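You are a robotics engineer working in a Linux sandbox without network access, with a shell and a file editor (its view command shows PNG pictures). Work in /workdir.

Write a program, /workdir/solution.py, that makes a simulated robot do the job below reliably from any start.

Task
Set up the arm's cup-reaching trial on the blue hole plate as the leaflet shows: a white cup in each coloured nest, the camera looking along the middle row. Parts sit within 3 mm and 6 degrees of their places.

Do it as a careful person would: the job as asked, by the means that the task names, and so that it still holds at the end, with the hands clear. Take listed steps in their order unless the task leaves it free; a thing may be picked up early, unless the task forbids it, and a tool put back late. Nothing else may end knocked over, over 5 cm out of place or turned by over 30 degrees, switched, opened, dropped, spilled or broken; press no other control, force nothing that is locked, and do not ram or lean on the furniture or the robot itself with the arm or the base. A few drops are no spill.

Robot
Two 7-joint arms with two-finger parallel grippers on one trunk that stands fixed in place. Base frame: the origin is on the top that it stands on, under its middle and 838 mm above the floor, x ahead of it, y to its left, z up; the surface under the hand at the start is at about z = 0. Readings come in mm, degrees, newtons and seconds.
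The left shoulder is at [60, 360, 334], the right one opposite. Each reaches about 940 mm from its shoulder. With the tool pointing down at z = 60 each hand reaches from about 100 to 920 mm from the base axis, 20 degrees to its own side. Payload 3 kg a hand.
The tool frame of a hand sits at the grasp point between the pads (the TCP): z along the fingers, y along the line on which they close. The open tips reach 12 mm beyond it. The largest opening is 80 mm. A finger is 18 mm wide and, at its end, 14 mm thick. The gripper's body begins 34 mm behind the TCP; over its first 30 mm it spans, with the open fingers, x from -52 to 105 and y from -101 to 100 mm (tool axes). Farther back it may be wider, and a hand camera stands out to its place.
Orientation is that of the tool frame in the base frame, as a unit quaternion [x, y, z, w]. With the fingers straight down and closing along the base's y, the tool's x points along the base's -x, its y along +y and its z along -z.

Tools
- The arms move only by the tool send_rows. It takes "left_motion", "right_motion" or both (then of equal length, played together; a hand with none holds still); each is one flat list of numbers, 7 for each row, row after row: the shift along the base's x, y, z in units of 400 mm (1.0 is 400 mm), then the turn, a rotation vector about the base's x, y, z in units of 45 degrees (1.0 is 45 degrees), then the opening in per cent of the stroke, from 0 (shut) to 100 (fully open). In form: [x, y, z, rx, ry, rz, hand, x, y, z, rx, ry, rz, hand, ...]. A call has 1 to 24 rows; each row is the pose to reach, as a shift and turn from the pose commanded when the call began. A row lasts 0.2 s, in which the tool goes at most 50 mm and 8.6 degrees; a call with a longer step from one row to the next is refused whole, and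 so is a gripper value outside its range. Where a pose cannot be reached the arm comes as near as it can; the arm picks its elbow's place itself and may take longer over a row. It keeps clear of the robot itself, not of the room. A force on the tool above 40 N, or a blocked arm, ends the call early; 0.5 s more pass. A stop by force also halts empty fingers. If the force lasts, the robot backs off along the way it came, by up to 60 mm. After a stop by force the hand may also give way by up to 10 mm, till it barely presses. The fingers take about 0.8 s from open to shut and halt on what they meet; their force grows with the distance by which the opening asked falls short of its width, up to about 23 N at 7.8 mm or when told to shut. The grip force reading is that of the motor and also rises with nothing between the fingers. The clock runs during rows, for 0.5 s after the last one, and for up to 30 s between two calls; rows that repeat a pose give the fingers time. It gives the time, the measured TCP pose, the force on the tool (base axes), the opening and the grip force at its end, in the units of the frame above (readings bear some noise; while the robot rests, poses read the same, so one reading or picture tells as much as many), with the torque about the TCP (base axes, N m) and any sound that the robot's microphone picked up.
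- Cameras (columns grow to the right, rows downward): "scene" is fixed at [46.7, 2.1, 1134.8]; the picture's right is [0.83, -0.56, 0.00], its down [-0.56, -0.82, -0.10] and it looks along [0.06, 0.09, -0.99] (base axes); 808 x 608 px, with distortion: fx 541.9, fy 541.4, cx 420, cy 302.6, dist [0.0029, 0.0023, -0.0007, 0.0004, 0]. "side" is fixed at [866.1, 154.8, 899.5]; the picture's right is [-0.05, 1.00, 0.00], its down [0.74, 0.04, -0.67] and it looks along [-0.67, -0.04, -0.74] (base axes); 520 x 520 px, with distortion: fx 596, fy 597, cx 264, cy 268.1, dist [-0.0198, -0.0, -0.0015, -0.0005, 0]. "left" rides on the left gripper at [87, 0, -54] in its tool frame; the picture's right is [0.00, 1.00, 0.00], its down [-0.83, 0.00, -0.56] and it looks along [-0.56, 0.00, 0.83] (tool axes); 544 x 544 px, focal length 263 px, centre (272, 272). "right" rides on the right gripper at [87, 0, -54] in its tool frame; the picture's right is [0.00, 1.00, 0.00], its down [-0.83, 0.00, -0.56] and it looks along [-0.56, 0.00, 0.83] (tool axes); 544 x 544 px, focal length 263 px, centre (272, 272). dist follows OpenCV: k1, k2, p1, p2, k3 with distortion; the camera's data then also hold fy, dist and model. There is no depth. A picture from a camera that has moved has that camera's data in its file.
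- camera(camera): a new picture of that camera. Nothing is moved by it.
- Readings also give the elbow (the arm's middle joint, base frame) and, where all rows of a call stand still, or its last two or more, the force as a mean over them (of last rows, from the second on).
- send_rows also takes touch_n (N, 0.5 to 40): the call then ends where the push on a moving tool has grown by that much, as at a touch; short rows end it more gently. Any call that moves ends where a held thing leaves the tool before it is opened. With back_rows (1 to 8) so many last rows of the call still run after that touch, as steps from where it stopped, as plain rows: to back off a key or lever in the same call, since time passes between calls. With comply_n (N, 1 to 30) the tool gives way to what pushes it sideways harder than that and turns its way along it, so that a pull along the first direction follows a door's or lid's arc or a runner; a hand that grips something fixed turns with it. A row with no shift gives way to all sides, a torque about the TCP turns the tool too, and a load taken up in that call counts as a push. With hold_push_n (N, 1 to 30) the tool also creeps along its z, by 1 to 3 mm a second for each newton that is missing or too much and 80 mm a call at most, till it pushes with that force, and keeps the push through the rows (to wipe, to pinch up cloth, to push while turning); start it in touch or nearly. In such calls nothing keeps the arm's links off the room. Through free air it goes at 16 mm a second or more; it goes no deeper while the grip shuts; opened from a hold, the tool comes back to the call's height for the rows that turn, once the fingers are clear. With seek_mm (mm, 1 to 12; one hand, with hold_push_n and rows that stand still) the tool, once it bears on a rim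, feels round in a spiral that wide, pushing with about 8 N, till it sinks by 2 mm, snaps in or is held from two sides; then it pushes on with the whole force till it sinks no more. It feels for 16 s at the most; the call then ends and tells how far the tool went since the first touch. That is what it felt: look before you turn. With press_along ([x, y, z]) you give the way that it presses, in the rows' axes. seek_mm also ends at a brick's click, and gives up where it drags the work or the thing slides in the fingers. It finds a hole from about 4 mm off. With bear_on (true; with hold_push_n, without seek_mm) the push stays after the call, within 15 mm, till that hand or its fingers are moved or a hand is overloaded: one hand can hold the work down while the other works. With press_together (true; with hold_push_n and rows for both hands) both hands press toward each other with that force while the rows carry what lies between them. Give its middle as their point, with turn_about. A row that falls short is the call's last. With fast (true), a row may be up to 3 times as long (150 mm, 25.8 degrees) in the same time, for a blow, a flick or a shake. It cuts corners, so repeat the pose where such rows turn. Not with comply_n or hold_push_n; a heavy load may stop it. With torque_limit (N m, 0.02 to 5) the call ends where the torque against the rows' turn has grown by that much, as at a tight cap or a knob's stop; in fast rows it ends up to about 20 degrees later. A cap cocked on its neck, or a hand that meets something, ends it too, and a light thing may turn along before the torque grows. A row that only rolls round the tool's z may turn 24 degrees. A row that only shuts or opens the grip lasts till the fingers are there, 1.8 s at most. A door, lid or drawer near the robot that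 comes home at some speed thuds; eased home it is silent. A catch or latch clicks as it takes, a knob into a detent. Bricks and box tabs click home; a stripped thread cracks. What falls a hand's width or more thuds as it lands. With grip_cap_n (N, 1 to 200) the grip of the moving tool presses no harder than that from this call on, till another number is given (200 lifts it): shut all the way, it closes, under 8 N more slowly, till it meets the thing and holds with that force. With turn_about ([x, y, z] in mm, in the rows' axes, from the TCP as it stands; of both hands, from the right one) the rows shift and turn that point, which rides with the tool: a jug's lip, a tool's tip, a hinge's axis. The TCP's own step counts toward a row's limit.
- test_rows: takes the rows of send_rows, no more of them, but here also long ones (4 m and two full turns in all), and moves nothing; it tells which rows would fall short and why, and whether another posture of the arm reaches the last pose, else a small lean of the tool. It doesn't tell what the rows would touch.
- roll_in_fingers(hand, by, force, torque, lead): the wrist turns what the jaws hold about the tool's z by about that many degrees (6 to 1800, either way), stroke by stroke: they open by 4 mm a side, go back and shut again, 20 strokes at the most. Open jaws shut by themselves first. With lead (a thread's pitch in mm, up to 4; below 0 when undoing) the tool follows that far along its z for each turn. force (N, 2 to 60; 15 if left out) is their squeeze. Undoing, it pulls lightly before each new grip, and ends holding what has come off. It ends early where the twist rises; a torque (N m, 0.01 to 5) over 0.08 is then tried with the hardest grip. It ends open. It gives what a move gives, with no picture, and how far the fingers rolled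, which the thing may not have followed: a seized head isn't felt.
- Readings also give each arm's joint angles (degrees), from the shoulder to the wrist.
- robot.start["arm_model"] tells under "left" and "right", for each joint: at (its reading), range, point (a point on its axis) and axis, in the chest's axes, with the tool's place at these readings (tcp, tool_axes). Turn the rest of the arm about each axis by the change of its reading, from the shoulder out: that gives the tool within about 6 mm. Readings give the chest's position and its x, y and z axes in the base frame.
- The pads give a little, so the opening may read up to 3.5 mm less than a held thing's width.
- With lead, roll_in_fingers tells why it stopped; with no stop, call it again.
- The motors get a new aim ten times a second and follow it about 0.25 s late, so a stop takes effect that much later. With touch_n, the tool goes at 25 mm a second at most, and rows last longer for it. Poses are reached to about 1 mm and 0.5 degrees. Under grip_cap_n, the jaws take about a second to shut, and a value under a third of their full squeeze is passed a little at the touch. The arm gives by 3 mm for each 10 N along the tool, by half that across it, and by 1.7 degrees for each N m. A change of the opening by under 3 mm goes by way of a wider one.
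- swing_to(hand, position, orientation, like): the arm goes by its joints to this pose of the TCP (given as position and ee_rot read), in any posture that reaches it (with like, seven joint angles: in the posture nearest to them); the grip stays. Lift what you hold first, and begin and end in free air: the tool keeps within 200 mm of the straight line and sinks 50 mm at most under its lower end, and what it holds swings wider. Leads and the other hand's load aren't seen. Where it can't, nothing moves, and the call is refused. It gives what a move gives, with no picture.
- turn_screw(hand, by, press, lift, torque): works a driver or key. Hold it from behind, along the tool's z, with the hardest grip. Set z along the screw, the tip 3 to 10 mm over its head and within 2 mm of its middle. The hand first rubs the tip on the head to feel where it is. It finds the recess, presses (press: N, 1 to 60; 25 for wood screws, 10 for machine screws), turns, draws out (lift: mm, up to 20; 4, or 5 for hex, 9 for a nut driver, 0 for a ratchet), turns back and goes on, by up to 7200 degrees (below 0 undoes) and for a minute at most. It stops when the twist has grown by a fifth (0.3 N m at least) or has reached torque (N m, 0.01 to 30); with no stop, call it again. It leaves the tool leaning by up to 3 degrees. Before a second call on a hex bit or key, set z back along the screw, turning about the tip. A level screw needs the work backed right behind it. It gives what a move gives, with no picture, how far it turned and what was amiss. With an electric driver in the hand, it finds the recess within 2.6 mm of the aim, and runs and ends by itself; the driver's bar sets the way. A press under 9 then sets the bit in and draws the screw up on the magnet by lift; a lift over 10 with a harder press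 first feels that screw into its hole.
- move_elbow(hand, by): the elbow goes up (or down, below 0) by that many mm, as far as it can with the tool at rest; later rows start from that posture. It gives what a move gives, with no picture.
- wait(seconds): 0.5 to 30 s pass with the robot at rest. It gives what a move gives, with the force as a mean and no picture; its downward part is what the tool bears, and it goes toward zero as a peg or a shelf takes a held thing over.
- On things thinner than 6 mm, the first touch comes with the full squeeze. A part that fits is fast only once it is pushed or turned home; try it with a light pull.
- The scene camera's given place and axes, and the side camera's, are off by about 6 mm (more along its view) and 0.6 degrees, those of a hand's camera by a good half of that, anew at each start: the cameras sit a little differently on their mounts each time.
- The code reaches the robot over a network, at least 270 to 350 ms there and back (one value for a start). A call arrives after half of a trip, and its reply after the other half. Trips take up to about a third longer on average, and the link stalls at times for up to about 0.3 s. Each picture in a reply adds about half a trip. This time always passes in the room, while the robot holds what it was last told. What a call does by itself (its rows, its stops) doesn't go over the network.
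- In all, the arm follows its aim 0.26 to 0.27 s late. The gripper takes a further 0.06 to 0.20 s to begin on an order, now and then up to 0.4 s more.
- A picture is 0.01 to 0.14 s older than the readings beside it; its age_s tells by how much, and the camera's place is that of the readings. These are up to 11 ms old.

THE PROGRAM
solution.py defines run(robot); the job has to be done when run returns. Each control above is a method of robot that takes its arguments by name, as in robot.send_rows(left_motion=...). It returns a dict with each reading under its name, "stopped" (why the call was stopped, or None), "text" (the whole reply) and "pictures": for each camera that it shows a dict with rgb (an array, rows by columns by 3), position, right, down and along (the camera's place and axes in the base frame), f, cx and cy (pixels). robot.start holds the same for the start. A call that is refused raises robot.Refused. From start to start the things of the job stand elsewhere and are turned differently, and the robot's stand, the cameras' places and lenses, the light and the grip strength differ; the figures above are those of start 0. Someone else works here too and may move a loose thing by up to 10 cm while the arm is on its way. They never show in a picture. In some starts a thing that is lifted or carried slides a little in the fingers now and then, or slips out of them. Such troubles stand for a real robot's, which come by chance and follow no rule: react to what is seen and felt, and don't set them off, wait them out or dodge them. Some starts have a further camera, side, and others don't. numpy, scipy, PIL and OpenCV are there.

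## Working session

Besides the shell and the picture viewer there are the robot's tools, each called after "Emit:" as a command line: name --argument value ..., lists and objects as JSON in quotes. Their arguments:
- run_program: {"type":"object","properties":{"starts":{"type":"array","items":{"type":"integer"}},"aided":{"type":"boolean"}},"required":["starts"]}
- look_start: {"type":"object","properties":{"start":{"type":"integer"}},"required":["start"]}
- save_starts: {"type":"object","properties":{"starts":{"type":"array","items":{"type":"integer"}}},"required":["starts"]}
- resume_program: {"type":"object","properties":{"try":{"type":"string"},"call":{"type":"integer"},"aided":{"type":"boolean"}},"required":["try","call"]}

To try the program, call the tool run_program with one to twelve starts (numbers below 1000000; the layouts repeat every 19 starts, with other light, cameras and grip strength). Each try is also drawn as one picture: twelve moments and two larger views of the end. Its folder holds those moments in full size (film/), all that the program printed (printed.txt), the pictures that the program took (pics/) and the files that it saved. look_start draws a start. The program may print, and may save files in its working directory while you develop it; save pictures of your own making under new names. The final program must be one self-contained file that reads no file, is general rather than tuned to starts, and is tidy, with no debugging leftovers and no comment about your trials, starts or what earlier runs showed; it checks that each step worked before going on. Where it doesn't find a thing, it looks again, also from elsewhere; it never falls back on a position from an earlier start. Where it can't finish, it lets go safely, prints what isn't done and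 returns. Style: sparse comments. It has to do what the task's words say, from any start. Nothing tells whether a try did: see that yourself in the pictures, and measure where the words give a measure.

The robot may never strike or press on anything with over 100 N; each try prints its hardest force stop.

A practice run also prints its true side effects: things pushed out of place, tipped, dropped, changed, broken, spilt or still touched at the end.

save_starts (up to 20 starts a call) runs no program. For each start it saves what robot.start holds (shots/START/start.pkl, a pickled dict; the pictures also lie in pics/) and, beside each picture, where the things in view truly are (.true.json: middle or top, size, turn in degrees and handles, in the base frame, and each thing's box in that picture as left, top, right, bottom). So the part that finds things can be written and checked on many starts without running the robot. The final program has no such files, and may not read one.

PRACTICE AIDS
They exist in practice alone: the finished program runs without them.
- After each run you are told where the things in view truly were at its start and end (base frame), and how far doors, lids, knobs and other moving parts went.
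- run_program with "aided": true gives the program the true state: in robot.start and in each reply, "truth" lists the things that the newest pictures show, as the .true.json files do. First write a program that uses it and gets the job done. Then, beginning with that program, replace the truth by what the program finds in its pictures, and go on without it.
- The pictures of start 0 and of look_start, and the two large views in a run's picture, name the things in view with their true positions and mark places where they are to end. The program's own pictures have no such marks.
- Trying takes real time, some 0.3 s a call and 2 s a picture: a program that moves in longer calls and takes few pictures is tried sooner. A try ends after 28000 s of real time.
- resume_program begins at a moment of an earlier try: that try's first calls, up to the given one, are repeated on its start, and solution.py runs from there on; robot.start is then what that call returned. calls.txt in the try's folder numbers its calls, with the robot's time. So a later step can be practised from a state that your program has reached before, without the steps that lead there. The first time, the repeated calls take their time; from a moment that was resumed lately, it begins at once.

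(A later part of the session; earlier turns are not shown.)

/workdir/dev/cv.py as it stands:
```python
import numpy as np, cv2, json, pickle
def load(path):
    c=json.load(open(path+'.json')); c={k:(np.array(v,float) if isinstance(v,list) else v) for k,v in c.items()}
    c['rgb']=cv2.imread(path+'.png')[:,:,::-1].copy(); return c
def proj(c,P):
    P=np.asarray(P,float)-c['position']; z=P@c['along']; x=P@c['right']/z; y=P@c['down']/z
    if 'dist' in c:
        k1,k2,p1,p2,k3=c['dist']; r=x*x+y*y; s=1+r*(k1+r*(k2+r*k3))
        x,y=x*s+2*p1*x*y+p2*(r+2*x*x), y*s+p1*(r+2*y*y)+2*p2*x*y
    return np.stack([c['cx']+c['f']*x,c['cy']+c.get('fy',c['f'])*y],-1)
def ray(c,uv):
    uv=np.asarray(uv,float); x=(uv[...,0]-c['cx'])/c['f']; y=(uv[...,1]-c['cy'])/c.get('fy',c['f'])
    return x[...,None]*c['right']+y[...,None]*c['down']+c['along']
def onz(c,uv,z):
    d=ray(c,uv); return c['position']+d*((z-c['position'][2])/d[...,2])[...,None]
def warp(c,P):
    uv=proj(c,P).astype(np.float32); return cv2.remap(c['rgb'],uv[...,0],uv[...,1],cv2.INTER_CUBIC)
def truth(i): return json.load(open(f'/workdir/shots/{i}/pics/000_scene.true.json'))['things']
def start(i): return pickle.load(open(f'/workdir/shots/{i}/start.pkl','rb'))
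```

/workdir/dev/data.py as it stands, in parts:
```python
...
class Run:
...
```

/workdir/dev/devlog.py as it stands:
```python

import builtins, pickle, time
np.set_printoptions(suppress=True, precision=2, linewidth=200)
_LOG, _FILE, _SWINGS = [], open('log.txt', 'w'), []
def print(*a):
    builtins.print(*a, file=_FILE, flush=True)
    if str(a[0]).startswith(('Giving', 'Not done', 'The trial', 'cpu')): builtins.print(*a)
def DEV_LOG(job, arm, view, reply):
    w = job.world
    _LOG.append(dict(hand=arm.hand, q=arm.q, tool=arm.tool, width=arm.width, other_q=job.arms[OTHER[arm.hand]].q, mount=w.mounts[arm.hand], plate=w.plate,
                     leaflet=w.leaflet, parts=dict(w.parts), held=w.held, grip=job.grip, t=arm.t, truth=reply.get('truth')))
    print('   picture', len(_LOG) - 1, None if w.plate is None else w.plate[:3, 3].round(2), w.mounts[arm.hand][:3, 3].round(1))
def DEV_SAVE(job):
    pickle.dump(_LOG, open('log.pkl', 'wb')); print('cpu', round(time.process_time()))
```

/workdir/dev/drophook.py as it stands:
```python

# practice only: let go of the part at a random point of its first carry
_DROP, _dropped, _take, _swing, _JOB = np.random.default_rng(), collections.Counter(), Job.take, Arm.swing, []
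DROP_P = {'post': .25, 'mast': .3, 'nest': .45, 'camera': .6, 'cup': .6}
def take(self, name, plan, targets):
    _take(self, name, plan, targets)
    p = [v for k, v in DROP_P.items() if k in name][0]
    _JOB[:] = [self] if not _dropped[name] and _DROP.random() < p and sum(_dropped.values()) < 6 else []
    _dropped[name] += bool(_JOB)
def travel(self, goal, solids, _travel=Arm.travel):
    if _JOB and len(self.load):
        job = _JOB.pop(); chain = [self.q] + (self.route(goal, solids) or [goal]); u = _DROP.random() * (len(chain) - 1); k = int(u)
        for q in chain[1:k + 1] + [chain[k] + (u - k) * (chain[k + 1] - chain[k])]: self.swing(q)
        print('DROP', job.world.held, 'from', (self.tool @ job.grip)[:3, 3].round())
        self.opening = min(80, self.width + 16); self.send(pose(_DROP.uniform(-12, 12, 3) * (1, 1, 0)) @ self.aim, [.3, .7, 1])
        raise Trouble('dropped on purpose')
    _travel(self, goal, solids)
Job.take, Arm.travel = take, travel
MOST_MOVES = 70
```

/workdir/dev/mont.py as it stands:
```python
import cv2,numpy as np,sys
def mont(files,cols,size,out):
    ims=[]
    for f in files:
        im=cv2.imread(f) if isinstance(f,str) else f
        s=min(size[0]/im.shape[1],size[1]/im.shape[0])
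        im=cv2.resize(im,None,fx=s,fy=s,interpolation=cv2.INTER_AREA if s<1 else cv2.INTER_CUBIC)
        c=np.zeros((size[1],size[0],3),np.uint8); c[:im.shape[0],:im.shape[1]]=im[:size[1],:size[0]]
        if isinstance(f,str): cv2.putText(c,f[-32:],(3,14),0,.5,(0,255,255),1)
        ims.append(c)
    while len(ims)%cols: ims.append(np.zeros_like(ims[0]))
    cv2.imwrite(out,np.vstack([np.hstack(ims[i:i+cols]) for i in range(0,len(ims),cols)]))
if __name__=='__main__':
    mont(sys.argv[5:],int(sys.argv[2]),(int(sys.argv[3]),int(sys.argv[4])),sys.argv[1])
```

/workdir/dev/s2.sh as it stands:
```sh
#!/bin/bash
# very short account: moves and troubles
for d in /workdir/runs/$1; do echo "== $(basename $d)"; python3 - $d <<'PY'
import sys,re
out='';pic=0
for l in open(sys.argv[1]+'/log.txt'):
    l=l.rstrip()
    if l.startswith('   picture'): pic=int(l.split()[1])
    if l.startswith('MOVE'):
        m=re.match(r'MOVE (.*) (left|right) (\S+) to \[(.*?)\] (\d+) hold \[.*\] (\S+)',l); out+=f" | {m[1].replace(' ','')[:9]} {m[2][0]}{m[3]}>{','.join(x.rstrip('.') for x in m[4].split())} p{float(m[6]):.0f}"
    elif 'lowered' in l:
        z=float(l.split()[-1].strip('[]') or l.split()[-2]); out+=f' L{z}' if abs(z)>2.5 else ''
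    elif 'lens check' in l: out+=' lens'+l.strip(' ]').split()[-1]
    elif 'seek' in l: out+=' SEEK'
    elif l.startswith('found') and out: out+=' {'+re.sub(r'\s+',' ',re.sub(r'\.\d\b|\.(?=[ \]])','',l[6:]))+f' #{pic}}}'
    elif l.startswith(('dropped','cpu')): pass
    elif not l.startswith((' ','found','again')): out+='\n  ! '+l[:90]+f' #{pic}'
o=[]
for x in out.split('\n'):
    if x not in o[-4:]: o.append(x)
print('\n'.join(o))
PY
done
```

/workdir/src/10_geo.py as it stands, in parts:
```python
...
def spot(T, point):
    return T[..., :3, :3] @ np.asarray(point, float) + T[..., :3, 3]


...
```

Emit:
run_program --starts '[116,120,121,123]' --aided true

```text
start 116: the program ran to its end; ended at 1108 s after 451 calls; force stops 0; side effects: none; picture: runs/022_start116/film.png
truly, at the start (base frame, mm): short post middle [76.0, -132.0, 22.0], turned 164.0 degrees; red cup nest middle [169.0, 100.0, 15.0], turned -14.0 degrees; white trial cup middle [73.0, 205.0, 25.0], turned 48.0 degrees; medium post middle [192.0, -81.0, 35.0], turned -43.0 degrees; yellow cup nest middle [422.0, 41.0, 14.0], turned -150.0 degrees; white trial cup middle [310.0, 371.0, 25.0], turned 6.0 degrees; tall post middle [123.0, -60.0, 47.0], turned -69.0 degrees; green cup nest middle [508.0, 291.0, 15.0], turned 119.0 degrees; white trial cup middle [292.0, 272.0, 25.0], turned 157.0 degrees; camera mast middle [415.0, -215.0, 69.0], turned -90.0 degrees; white trial camera middle [429.0, 172.0, 39.0], turned -70.0 degrees; leaflet middle [609.0, -5.0, 133.0], turned -82.0 degrees; cell camera head middle [877.0, 431.0, 123.0], turned to 0.0 degrees (shut -90.0, open 90.0); camera lead middle [802.0, 521.0, 19.0]; cell camera lens middle [898.0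, 406.0, 132.0], turned to -0.1 degrees (shut -15.0, open 60.0)
truly, at the end (base frame, mm): short post middle [255.0, -45.0, 26.0], turned 119.0 degrees; red cup nest middle [255.0, -44.0, 49.0], turned -104.0 degrees; white trial cup middle [256.0, -44.0, 79.0], turned 138.0 degrees; medium post middle [365.0, 10.0, 39.0], turned -73.0 degrees; yellow cup nest middle [366.0, 10.0, 74.0], turned 56.0 degrees; white trial cup middle [364.0, -101.0, 129.0], turned -83.0 degrees; tall post middle [365.0, -100.0, 51.0], turned -49.0 degrees; green cup nest middle [365.0, -100.0, 99.0], turned 13.0 degrees; white trial cup middle [366.0, 10.0, 104.0], turned 64.0 degrees; camera mast middle [310.0, 120.0, 69.0], turned -140.0 degrees; white trial camera middle [310.0, 117.0, 158.0], turned 1.0 degrees
truly, parts that move: cell camera head turns from -90 (shut) to 90 (open) degrees: 0 at the start, 0 to 0 on the way, 0 at the end; cell camera lens turns from -15 (shut) to 60 (open) degrees: -0.1 at the start, -0.1 to -0.1 on the way, -0.1 at the end; tester lid clamp turns from 0 (shut) to 90 (open) degrees: 90 at the start, 90 to 90 on the way, 90 at the end; tester lid turns from 0 (shut) to 100 (open) degrees: -0 at the start, -0 to -0 on the way, -0 at the end; sprung pin bed slides from 0 (shut) to 1 (open) mm: -0 at the start, -0 to -0 on the way, -0 at the end
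The trial is set up.
cpu 423

start 120: the program ran to its end; ended at 1130 s after 469 calls; force stops 0; side effects: none; picture: runs/022_start120/film.png
truly, at the start (base frame, mm): short post middle [119.0, -136.0, 22.0], turned -47.0 degrees; red cup nest middle [124.0, -16.0, 15.0], turned 160.0 degrees; white trial cup middle [97.0, 185.0, 25.0], turned -5.0 degrees; medium post middle [23.0, -127.0, 35.0], turned -89.0 degrees; yellow cup nest middle [424.0, 10.0, 15.0], turned 104.0 degrees; white trial cup middle [340.0, 335.0, 25.0], turned 1.0 degrees; tall post middle [99.0, 67.0, 47.0], turned -85.0 degrees; green cup nest middle [317.0, 189.0, 15.0], turned -75.0 degrees; white trial cup middle [429.0, 324.0, 25.0], turned -40.0 degrees; camera mast middle [415.0, -215.0, 69.0], turned -90.0 degrees; white trial camera middle [412.0, 235.0, 43.0], turned -90.0 degrees; leaflet middle [624.0, 1.0, 133.0], turned -89.0 degrees
truly, at the end (base frame, mm): short post middle [255.0, -45.0, 26.0], turned 15.0 degrees; red cup nest middle [254.0, -45.0, 49.0], turned -140.0 degrees; white trial cup middle [256.0, -45.0, 79.0], turned -21.0 degrees; medium post middle [365.0, 10.0, 39.0], turned -59.0 degrees; yellow cup nest middle [365.0, 9.0, 74.0], turned -164.0 degrees; white trial cup middle [365.0, -100.0, 129.0], turned -28.0 degrees; tall post middle [365.0, -100.0, 51.0], turned -42.0 degrees; green cup nest middle [365.0, -100.0, 99.0], turned -111.0 degrees; white trial cup middle [365.0, 10.0, 104.0], turned -56.0 degrees; camera mast middle [310.0, 120.0, 69.0], turned -105.0 degrees; white trial camera middle [310.0, 118.0, 158.0], turned -1.0 degrees
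truly, parts that move: tester lid clamp turns from 0 (shut) to 90 (open) degrees: 90 at the start, 90 to 90 on the way, 90 at the end; cell camera head turns from -90 (shut) to 90 (open) degrees: 0 at the start, 0 to 0 on the way, 0 at the end; cell camera lens turns from -15 (shut) to 60 (open) degrees: -0.1 at the start, -0.1 to -0.1 on the way, -0.1 at the end; tester lid turns from 0 (shut) to 100 (open) degrees: -0 at the start, -0 to -0 on the way, -0 at the end; sprung pin bed slides from 0 (shut) to 1 (open) mm: -0 at the start, -0 to -0 on the way, -0 at the end
The trial is set up.
cpu 351

start 121: the program ran to its end; ended at 677 s after 229 calls; force stops 0; side effects: none; picture: runs/022_start121/film.png
truly, at the start (base frame, mm): short post middle [332.0, -314.0, 22.0], turned 121.0 degrees; red cup nest middle [323.0, 309.0, 15.0], turned 114.0 degrees; white trial cup middle [105.0, 208.0, 25.0], turned 47.0 degrees; medium post middle [91.0, -48.0, 35.0], turned 171.0 degrees; yellow cup nest middle [162.0, 48.0, 15.0], turned 108.0 degrees; white trial cup middle [491.0, 318.0, 25.0], turned 176.0 degrees; tall post middle [433.0, -135.0, 47.0], turned 11.0 degrees; green cup nest middle [196.0, -43.0, 14.0], turned 55.0 degrees; white trial cup middle [407.0, 355.0, 25.0], turned -20.0 degrees; camera mast middle [415.0, -215.0, 69.0], turned -90.0 degrees; white trial camera middle [445.0, -47.0, 24.0], turned 80.0 degrees; leaflet middle [577.0, 13.0, 133.0], turned -91.0 degrees; cell camera head middle [877.0, 431.0, 123.0], turned to 0.0 degrees (shut -90.0, open 90.0); cell camera lens middle [898.0, 405.0, 132.0], turned to -0.1 degrees (shut -15.0, open 60.0)
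truly, at the end (base frame, mm): short post middle [332.0, -314.0, 22.0], turned 121.0 degrees; red cup nest middle [314.0, 355.0, 14.0], turned 115.0 degrees; white trial cup middle [105.0, 208.0, 25.0], turned 47.0 degrees; medium post middle [416.0, 177.0, 13.0], turned -8.0 degrees; yellow cup nest middle [162.0, 48.0, 15.0], turned 108.0 degrees; white trial cup middle [220.0, -155.0, 25.0], turned 71.0 degrees; tall post middle [365.0, -100.0, 51.0], turned -19.0 degrees; green cup nest middle [196.0, -43.0, 14.0], turned 55.0 degrees; white trial cup middle [407.0, 355.0, 25.0], turned -20.0 degrees; camera mast middle [415.0, -215.0, 69.0], turned -90.0 degrees; white trial camera middle [445.0, -46.0, 24.0], turned 80.0 degrees
truly, parts that move: cell camera head turns from -90 (shut) to 90 (open) degrees: 0 at the start, 0 to 0 on the way, 0 at the end; cell camera lens turns from -15 (shut) to 60 (open) degrees: -0.1 at the start, -0.1 to -0.1 on the way, -0.1 at the end; tester lid clamp turns from 0 (shut) to 90 (open) degrees: 90 at the start, 90 to 90 on the way, 90 at the end; tester lid turns from 0 (shut) to 100 (open) degrees: -0 at the start, -0 to -0 on the way, -0 at the end
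Giving up: I find no way to grasp the medium post.
Not done: medium post, short post, mast, red nest, yellow nest, green nest, camera, cup, cup, cup
cpu 420

start 123: the program ran to its end; ended at 876 s after 319 calls; force stops 0; side effects: none; picture: runs/022_start123/film.png
truly, at the start (base frame, mm): short post middle [183.0, 63.0, 22.0], turned -141.0 degrees; red cup nest middle [431.0, 81.0, 15.0], turned 148.0 degrees; white trial cup middle [169.0, 149.0, 25.0], turned -98.0 degrees; medium post middle [433.0, -9.0, 35.0], turned -139.0 degrees; yellow cup nest middle [307.0, 199.0, 14.0], turned 156.0 degrees; white trial cup middle [269.0, 347.0, 25.0], turned -66.0 degrees; tall post middle [319.0, -174.0, 47.0], turned 52.0 degrees; green cup nest middle [53.0, 149.0, 15.0], turned -92.0 degrees; white trial cup middle [480.0, 305.0, 25.0], turned 31.0 degrees; camera mast middle [415.0, -215.0, 69.0], turned -90.0 degrees; white trial camera middle [386.0, 185.0, 29.0], turned -179.0 degrees; leaflet middle [620.0, -47.0, 133.0], turned -81.0 degrees; camera lead middle [802.0, 521.0, 19.0]; cell camera head middle [877.0, 431.0, 123.0], turned to 0.0 degrees (shut -90.0, open 90.0); cell camera lens middle [898.0, 405.0, 132.0], turned to -0.1 degrees (shut -15.0, open 60.0)
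truly, at the end (base frame, mm): short post middle [255.0, -45.0, 26.0], turned -126.0 degrees; red cup nest middle [204.0, 235.0, 19.0], turned 133.0 degrees; white trial cup middle [169.0, 149.0, 25.0], turned -98.0 degrees; medium post middle [365.0, 10.0, 39.0], turned -95.0 degrees; yellow cup nest middle [307.0, 199.0, 14.0], turned 156.0 degrees; white trial cup middle [269.0, 347.0, 25.0], turned -66.0 degrees; tall post middle [365.0, -100.0, 51.0], turned 12.0 degrees; green cup nest middle [53.0, 149.0, 15.0], turned -92.0 degrees; white trial cup middle [480.0, 305.0, 25.0], turned 31.0 degrees; camera mast middle [410.0, -47.0, 13.0], turned -177.0 degrees; white trial camera middle [386.0, 185.0, 29.0], turned -179.0 degrees
truly, parts that move: cell camera head turns from -90 (shut) to 90 (open) degrees: 0 at the start, 0 to 0 on the way, 0 at the end; cell camera lens turns from -15 (shut) to 60 (open) degrees: -0.1 at the start, -0.1 to -0.1 on the way, -0.1 at the end; tester lid clamp turns from 0 (shut) to 90 (open) degrees: 90 at the start, 90 to 90 on the way, 90 at the end
Giving up: I find no way to grasp the mast.
Not done: mast, red nest, yellow nest, green nest, camera, cup, cup, cup
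cpu 482
```

```bash
cd /workdir/dev; sed -i "s/    elif 'lowered' in l:/    elif l.startswith('PUSH'): out+=' | '+re.sub(r'\\\\s+',' ',l.replace('.',''))\n    elif 'lowered' in l:/" s2.sh; ./s2.sh '022*' | cut -c1-900; grep -h -A9 "^PUSH" ../runs/022*/log.txt | grep -v "swing\|picture" | cut -c1-190 | head -60
```

```text
== 022_start116
 | tallpost r8.5>265,204,27 p70
  ! CORNER tall post [311. 204.  27.] #10 | PUSH tall post right [367 219 35] [-61 -16 0] 150 | PUSH tall post left [324 189 23] [-75 0 0] 150 | tallpost r4.0>294,-92,31 p90 | tallpost r5.5>365,-100,4 p50 | mediumpos r0.9>365,10,4 p10 | shortpost l2.7>255,-45,4 p10 | mast l1.2>310,120,4 p0
  ! not where expected: mast #54 {mast 0.51 [321 179 12] 91 #72} | mast l5.4>245,-290,13 p80 | mast l5.0>310,120,4 p50 SEEK | rednest r2.3>255,-45,34 p0 | yellownes l4.4>202,57,40 p50
  ! CORNER yellow nest [202.  42.  40.] #83 | yellownes l5.9>295,-275,26 p90 | yellownes r5.1>365,10,59 p40 | greennest r1.9>365,-100,84 p10 | camera r1.3>310,120,119 p0 lens1.51 | cup2 r2.5>255,-45,54 p20 | cup3 r1.3>365,10,79 p0 | cup1 r1.7>365,-100,104 p10
  ! The trial is set up. #123
== 022_start120
 | tallpost l8.7>271,267,27 p70
  ! CORNER tall post [318. 267.  27.] #10 | PUSH tall post right [368 245 35] [-55 31 0] 150 {tall post 0.51 [291 287 13] 90 #29} | tallpost r5.4>233,-79,31 p90 | tallpost r5.0>365,-99,4 p60 | mediumpos l4.3>365,10,4 p10 | shortpost r9.1>212,74,27 p70
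  ! CORNER short post [212.  96.  27.] #40 | PUSH short post left [238 96 35] [-63 0 0] 150 | PUSH short post right [233 91 35] [-61 16 0] 150 | shortpost r7.7>287,-365,13 p100
  ! REFUSED [ -34.   -5.   14.  155. -128.   -7.   45.] [ -64.    3.   41.  167. -121.   -3.   #70
  ! the right arm took another posture #70
  ! REFUSED [ -6. -33.  -1. 169. -47.  23.  19.] [  53.    2.  -33.  167.  121.   -3. -102.] #70 | shortpost r6.4>255,-44,4 p40 SEEK | mast r1.4>310,120,4 p10 | rednest r3.5>255,-44,34 p30 | yellownes r1.3>365,10,59 p10 | greennest l16.2>364,-171,40 p30
  ! CORNER green nest [ 349. -171.   40.] #86 | greennest l6.4>295,-275,26 p90 | greennest r5.4>365,-100,84 p40 | camera r2.2>310,120,119 p10 lens-1.01 | cup3 r1.2>255,-45,54 p10 | cup1 r1.5>365,10,79 p0 | cup2 r1.3>365,-100,104 p0
  ! The trial is set up. #123
== 022_start121
 | tallpost l1.1>365,-100,4 p0 | mediumpos l8.5>408,105,27 p70
  ! CORNER medium post [408.  71.  27.] #13 | PUSH medium post right [393 18 34] [18 66 0] 150 | PUSH medium post right [459 98 38] [-23 23 0] 300 | PUSH medium post left [389 95 35] [19 33 0] 150 | PUSH medium post right [465 149 35] [-29 16 0] 150 | cup2 l1.2>475,-350,0 p0 | rednest r2.4>206,235,4 p10
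  ! the fingers did not close on the red nest as they should #66 {red nest 0.72 [315 353 16] 32 #75}
  ! Giving up: I find no way to grasp the medium post. #75
  ! Not done: medium post, short post, mast, red nest, yellow nest, green nest, camera, cup, c #75
== 022_start123
 | tallpost l1.0>365,-100,4 p10 SEEK | mediumpos l14.6>317,-182,27 p80
  ! CORNER medium post [ 284. -182.   27.] #13 | rednest r2.0>205,235,4 p20 | PUSH medium post left [ 325 -184 39] [-61 16 0] 300 {medium post 0.48 [ 264 -161 13] 90 #35} | mediumpos l5.1>155,-155,13 p90 | mediumpos l6.5>365,10,4 p60 | shortpost l1.9>255,-45,4 p10 | mast r9.3>405,-110,27 p70
  ! CORNER mast [405. -46.  28.] #46 | PUSH mast left [364 -35 39] [32 -9 0] 300 | tallpost r0.9>205,-215,4 p10 | mediumpos r0.5>205,-215,4 p0 SEEK | shortpost r1.4>205,-215,4 p0 | tallpost r0.8>365,-100,4 p0 | mediumpos r0.7>365,10,4 p0 | shortpost r1.4>255,-45,4 p0
  ! Giving up: I find no way to grasp the mast. #83
  ! Not done: mast, red nest, yellow nest, green nest, camera, cup, cup, cup #83
PUSH tall post right [367. 219.  35.] [-61. -16.   0.] 15.0
  163s right rows  at [ 394.3 -494.8  552.4] off [ 0.1  0.2 -0.2] 0.3 w 0.3 F [-0.6, 0.5, -0.2] 
   track tall post 0.66 [0.3 0.4 0. ] <--
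   track cup 3 0.59 [ 0.5 -0.1  0. ] 
   track camera 0.44 [-0.  0.  0.] 
  173s right rows touch at [368.  219.8  35.3] off [ 1.1  0.6 -0.1] 0.2 w 0.3 F [-0.8, 0.5, -0.3] 
--
PUSH tall post left [324. 189.  23.] [-75.   0.   0.] 15.0
  248s left rows  at [259.8 150.4 301.6] off [-0.2  0.4 -0.4] 0.2 w 0.0 F [-0.4, -0.4, 0.2] 
   track tall post 0.62 [ 0.2 -3.7  0. ] <--
   track green nest 0.62 [-0.4 -0.9  0. ] 
   track cup 3 0.59 [ 0.1 -1.1  0. ] 
   track yellow nest 0.48 [-1.2  0.8  0. ] 
  255s left rows touch at [325.1 189.1  23.7] off [0.5 2.4 0.8] 0.3 w 0.0 F [-0.3, -1.1, 0.0] 
  259s left rows touch at [248.5 186.6  22.8] off [-1.1 -0.1 -0.1] 0.3 w 0.0 F [0.3, 0.2, 0.1] 
--
PUSH tall post right [368. 245.  35.] [-55.  31.   0.] 15.0
  154s right rows  at [219.9  45.2 301.9] off [-0.1  0.2 -0.1] 0.3 w 0.0 F [-0.3, -0.7, 0.3] 
   track cup 1 0.56 [ 1.5 -0.2  0. ] 
   track camera 0.6 [ 0.2 -1.   0. ] 
   track cup 2 0.53 [ 0.6 -0.2  0. ] 
   track green nest 0.58 [-0.1 -1.3  0. ] 
   track tall post 0.58 [-0.4 -0.4  0. ] <--
  161s right rows touch at [367.2 244.9  36.9] off [-0.3  0.5  1.5] 0.2 w 0.0 F [-1.1, -0.2, 0.7] 
--
PUSH short post left [238.  96.  35.] [-63.   0.   0.] 15.0
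  439s left rows  at [259.7 150.5 302.3] off [-0.3  0.5  0.3] 0.2 w 0.1 F [0.0, 0.6, 0.4] 
   track short post 0.54 [-1.2  1.6  0. ] <--
   track green nest 0.59 [1.4 0.3 0. ] 
  446s left rows touch at [236.5  98.5  34.6] off [-0.5  1.3 -0.7] 0.1 w 0.1 F [0.0, 0.7, 0.0] 
  448s left rows touch at [225.4  98.3  36.3] off [51.4  1.1  1. ] 0.1 w 0.1 F [0.6, 0.3, -0.4] stopped in row 1 (left hand): the force on the tool changed 
  450s left rows  at [229.2  97.7  94.9] off [-0.2 -0.6 -1.4] 0.0 w 0.1 F [0.8, -0.2, -0.3] 
--
PUSH short post right [233.  91.  35.] [-61.  16.   0.] 15.0
  520s right rows  at [220.2  45.  302. ] off [0.2 0.  0. ] 0.2 w 0.0 F [-0.9, -0.8, -0.7] 
   track short post 0.53 [ 0.4 -0.5  0. ] <--
  527s right rows touch at [233.4  89.7  34.7] off [ 0.6 -0.4 -0.7] 0.2 w 0.0 F [-0.8, -0.6, -0.2] 
  531s right rows touch at [172.  105.3  36.4] off [ 0.1 -1.1  1. ] 0.1 w 0.0 F [0.4, 0.3, 0.9] 
  533s right rows  at [176.5 104.4  97.3] off [0.6 0.1 0.9] 0.1 w 0.0 F [-0.2, -0.6, -1.1] 
  539s right rows  at [ 355.5 -135.5  302. ] off [ 0.5 -0.5 -0. ] 0.2 w 80.0 F [0.4, 0.7, 0.6] 
--
PUSH medium post right [393.  18.  34.] [18. 66.  0.] 15.0
  186s right rows  at [220.1  44.7 302.2] off [ 0.1 -0.3  0.2] 0.1 w 0.0 F [0.1, -0.4, 0.3] 
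   track camera 0.59 [-0.2  0.3  0. ] 
   track medium post 0.5 [0.6 0.7 0. ] <--
  193s right rows touch at [393.8  18.8  34.9] off [-0.1 -0.3  0.5] 0.2 w 0.0 F [-0.2, 0.3, -0.2] 
  196s right rows touch at [412.5  84.4  33.5] off [ 1.  -0.3 -0.9] 0.2 w 0.0 F [-0.2, 0.1, -0.3] 
  198s right rows  at [411.5  79.4  91.2] off [ 0.  -1.1 -2.3] 0.1 w 0.0 F [-0.1, 0.8, -0.5] 
--
PUSH medium post right [459.  98.  38.] [-23.  23.   0.] 30.0
  272s right rows  at [ 394.5 -494.8  552.1] off [ 0.3  0.2 -0.5] 0.3 w 0.0 F [-0.4, 0.4, -0.5] 
   track medium post 0.53 [-0.6  1.3  0. ] <--
  282s right rows touch at [458.2  99.5  37.4] off [-0.9  0.4 -1.1] 0.2 w 0.0 F [0.4, -1.2, 0.6] 
  284s right rows touch at [435.3 124.   37.7] off [-0.4  1.5 -0.8] 0.2 w 0.0 F [-0.1, -0.8, -0.2] 
  286s right rows  at [438.7 120.9  95.9] off [ 0.6 -0.3 -1.8] 0.1 w 0.0 F [0.4, 0.1, 0.2] 
--
PUSH medium post left [389.  95.  35.] [19. 33.  0.] 15.0
  354s left rows  at [259.9 150.3 301.8] off [-0.1  0.3 -0.2] 0.2 w 0.0 F [0.0, -0.2, 0.3] 
   track camera 0.61 [-0.2  0.2  0. ] 
   track medium post 0.57 [-0.3  0.4  0. ] <--
```

```bash
cd /workdir/dev; export OMP_NUM_THREADS=1 OPENBLAS_NUM_THREADS=1; grep -B9 -A12 "another posture" ../runs/022_start120/log.txt | cut -c1-170; grep -B6 -A3 "did not close" ../runs/022_start121/log.txt | cut -c1-170;  grep -B12 "not where expected: mast" ../runs/022_start116/log.txt | cut -c1-170; python3 - <<'E'
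from data import *
R=Run('022_start121')
for k in (65,66,68,69): print(k,round(R.L[k]['t']),[(t['name'][-8:],t['centre'],t.get('tilt')) for t in R.L[k]['truth'] if 'red' in t['name']],spot(R.L[k]['parts']['red nest'],(0,0,14.5)) if 'red nest' in R.L[k]['parts'] else '')
E
```

```text
   track short post 0.45 [-0.1  0.3  0. ] <--
   track green nest 0.57 [1.1 0.5 0. ] 
  595s right rows touch at [154.1 112.7  18.6] off [ 0.9  0.4 -1.2] 0.2 w 39.9 F [-0.2, -0.1, 0.6] 
  596s right rows grip_ at [154.1 112.6  18.6] off [ 0.9  0.3 -1.2] 0.2 w 24.9 F [0.9, 0.0, 0.4] 
  598s right rows  at [154.6 113.6  79.4] off [ 1.4  1.3 -0.4] 0.2 w 24.9 F [0.1, -0.2, 0.7] 
  602s right swing  at [432.1 -70.6 146.4] off [-0.2  0.1  0. ] 0.4 w 24.9 F [0.0, 0.0, 0.2] 
  606s right swing  at [ 423.7 -404.9  158.7] off [ 0.1  0.1 -0.2] 0.3 w 24.9 F [-1.6, -0.5, -0.3] 
REFUSED [ -34.   -5.   14.  155. -128.   -7.   45.] [ -64.    3.   41.  167. -121.   -3.   99.]
  609s right swing  at [ 440.  -402.4  119.8] off [ 0.1  0.9 -0.7] 0.2 w 24.9 F [0.1, -0.1, -0.2] 
the right arm took another posture
  611s right rows  at [ 440.4 -403.1  269.4] off [ 0.4 -0.7 -0.4] 0.3 w 24.9 F [0.0, 0.3, 0.1] 
REFUSED [ -6. -33.  -1. 169. -47.  23.  19.] [  53.    2.  -33.  167.  121.   -3. -102.]
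  616s right swing  at [ 423.7 -354.8  124.9] off [0.  0.5 0. ] 0.1 w 24.9 F [0.2, 0.3, -0.3] 
  618s right swing  at [ 309.5 -364.1   78.6] off [-0.9  0.2 -0.1] 0.1 w 24.9 F [1.2, -0.9, 0.2] 
   picture 71 [309.86  10.5    0.  ] [ 2.5  0.7 -2.8]
   in hand 0.37 0.47 [ 2.2  0.  -0.3] [-0.  -1.9 -0. ]
  622s right rows touch at [ 310.2 -363.3   21.1] off [-0.1  1.2 -0.9] 0.2 w 24.9 F [0.0, 0.2, 0.6] 
  623s right rows touch at [ 310.3 -365.    22.5] off [-0.   0.7 -0.3] 0.2 w 24.9 F [-1.6, -0.3, -0.6] 
  626s right rows hold_ press at [ 309.6 -365.3   19. ] off [-0.7  0.4 -3.8] 0.1 w 24.9 F [0.6, -0.9, 4.1] 
   lowered [-0.7 -0.8  1. ]
  628s right rows grip_ at [ 309.6 -365.4   19. ] off [ 0.  -0.1  0. ] 0.1 w 40.0 F [-0.8, -0.4, 0.3] 
  630s right rows  at [ 297.5 -365.9   86.5] off [ 0.3 -0.4 -1.4] 0.0 w 40.0 F [-0.3, 0.4, 0.0] 
   picture 66 [310.3   10.13   0.  ] [ 0.7 -1.9 -0. ]
   track red nest 0.65 [-1.2  1.6  0. ] <--
  597s right rows touch at [322.8 309.7  21.7] off [ 0.4 -0.3  0.2] 0.3 w 66.0 F [0.7, -0.8, 1.1] 
  599s right rows grip_ at [322.9 309.6  21.7] off [ 0.5 -0.4  0.2] 0.3 w 0.0 F [0.1, -0.6, 0.0] 
  601s right rows  at [322.9 309.6  21.6] off [ 0.5 -0.4  0.1] 0.3 w 65.9 F [-0.5, 0.0, -0.7] 
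  603s right rows  at [322.  298.4  91.7] off [-0.3  0.5  1.3] 0.3 w 65.9 F [0.3, 0.4, 0.4] 
the fingers did not close on the red nest as they should
  604s right rows grip_ at [322.  298.5  91.8] off [-0.3  0.6  1.4] 0.3 w 65.9 F [-0.3, -0.2, 0.0] 
  606s right rows  at [321.5 298.3 213.6] off [-0.5 -0.2  1.8] 0.0 w 65.9 F [0.2, 0.2, -0.1] 
  609s right swing  at [ 355.6 -135.3  302.4] off [ 0.6 -0.3  0.4] 0.1 w 65.9 F [-0.7, 0.4, 0.7] 
  478s left rows hold_ press at [309.8 120.7 111.4] off [ -0.2   0.7 -18.6] 0.3 w 25.4 F [0.0, -0.1, 5.3] 
   lowered [-0.2  0.7 -0.6]
  480s left rows grip_ at [309.7 120.5 111.2] off [-0.1 -0.2 -0.2] 0.1 w 40.1 F [-2.1, -0.9, -0.5] 
  482s left rows  at [308.  120.2 178.5] off [-1.7  0.  -2.7] 0.0 w 40.7 F [-0.3, -0.5, -1.6] 
   picture 54 [309.82  10.24   0.  ] [ 2.8 -6.6  2.9]
   track red nest 0.63 [-0.6 -0.   0. ] 
   track cup 1 0.59 [ 0.3 -0.4  0. ] 
   track mast 0.2 [-2.8  7.5  0. ] <--
   track cup 3 0.56 [ 0.3 -0.6  0. ] 
   track short post 0.56 [0.3 0.3 0. ] 
   track medium post 0.42 [0.  0.4 0. ] 
   track camera 0.52 [-0.2 -0.3  0. ] 
not where expected: mast
65 547 [('cup nest', [323.0, 309.0, 15.0], 0)] [323.6  308.37  14.5 ]
66 593 [('cup nest', [323.0, 309.0, 15.0], 0)] [323.6  308.37  14.5 ]
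68 614 [('cup nest', [314.0, 355.0, 14.0], 33)] 
69 617 [('cup nest', [314.0, 355.0, 14.0], 33)] 
```

```bash
cd /workdir; ls; ls src dev; wc -l src/*.py; cat dev/build.sh
```

```text
data
dev
pics
runs
shots
solution.py
src
start0
dev:
build.sh
cal0.py
colours.pkl
cornerhook.py
cov.pkl
cv.py
data.py
devlog.py
drophook.py
drops.sh
ed.py
ex.py
ex2.py
exlib.py
kin.py
m1.png
m2.png
m3.png
m4.png
mock.py
mont.py
ortho.py
s.sh
s2.sh
selfcol.py
sim.py
simall.sh
t1.py
t10.py
t11.py
t12.py
t13.py
t14.py
t15.py
t2.py
t3.py
t4.py
t5.py
t6.py
t7.py
t8.py
t9.py
u1.py
u10.py
u11.py
u12.py
u2.py
u3.py
u4.py
u5.py
u6.py
u7.py
u8.py
u9.py
v1.py
v10.py
v11.py
v12.py
v13.py
v2.py
v3.py
v4.py
v5.py
v6.py
v7.py
v8.py
v9.py
w0.pkl
w1.pkl
w10.pkl
w11.pkl
w12.pkl
w13.pkl
w14.pkl
w15.pkl
w16.pkl
w17.pkl
w18.pkl
w2.pkl
w3.pkl
w4.pkl
w5.pkl
w6.pkl
w7.pkl
w8.pkl
w9.pkl

src:
10_geo.py
20_arm.py
30_parts.py
40_vision.py
45_fit.py
50_world.py
60_plan.py
70_job.py
  213 src/10_geo.py
  184 src/20_arm.py
  152 src/30_parts.py
  146 src/40_vision.py
  153 src/45_fit.py
  254 src/50_world.py
  219 src/60_plan.py
  457 src/70_job.py
 1778 total
#!/bin/bash
# build.sh dev|drop|final
cd /workdir
case $1 in
final) cat src/*.py | grep -v '#DEV$' > solution.py;;
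drop) cat src/*.py dev/devlog.py dev/drophook.py > solution.py;;
corner) cat src/*.py dev/devlog.py dev/cornerhook.py > solution.py;;
*) cat src/*.py dev/devlog.py > solution.py;;
esac
python3 -c "import ast;ast.parse(open('/workdir/solution.py').read())" && wc -l solution.py
```

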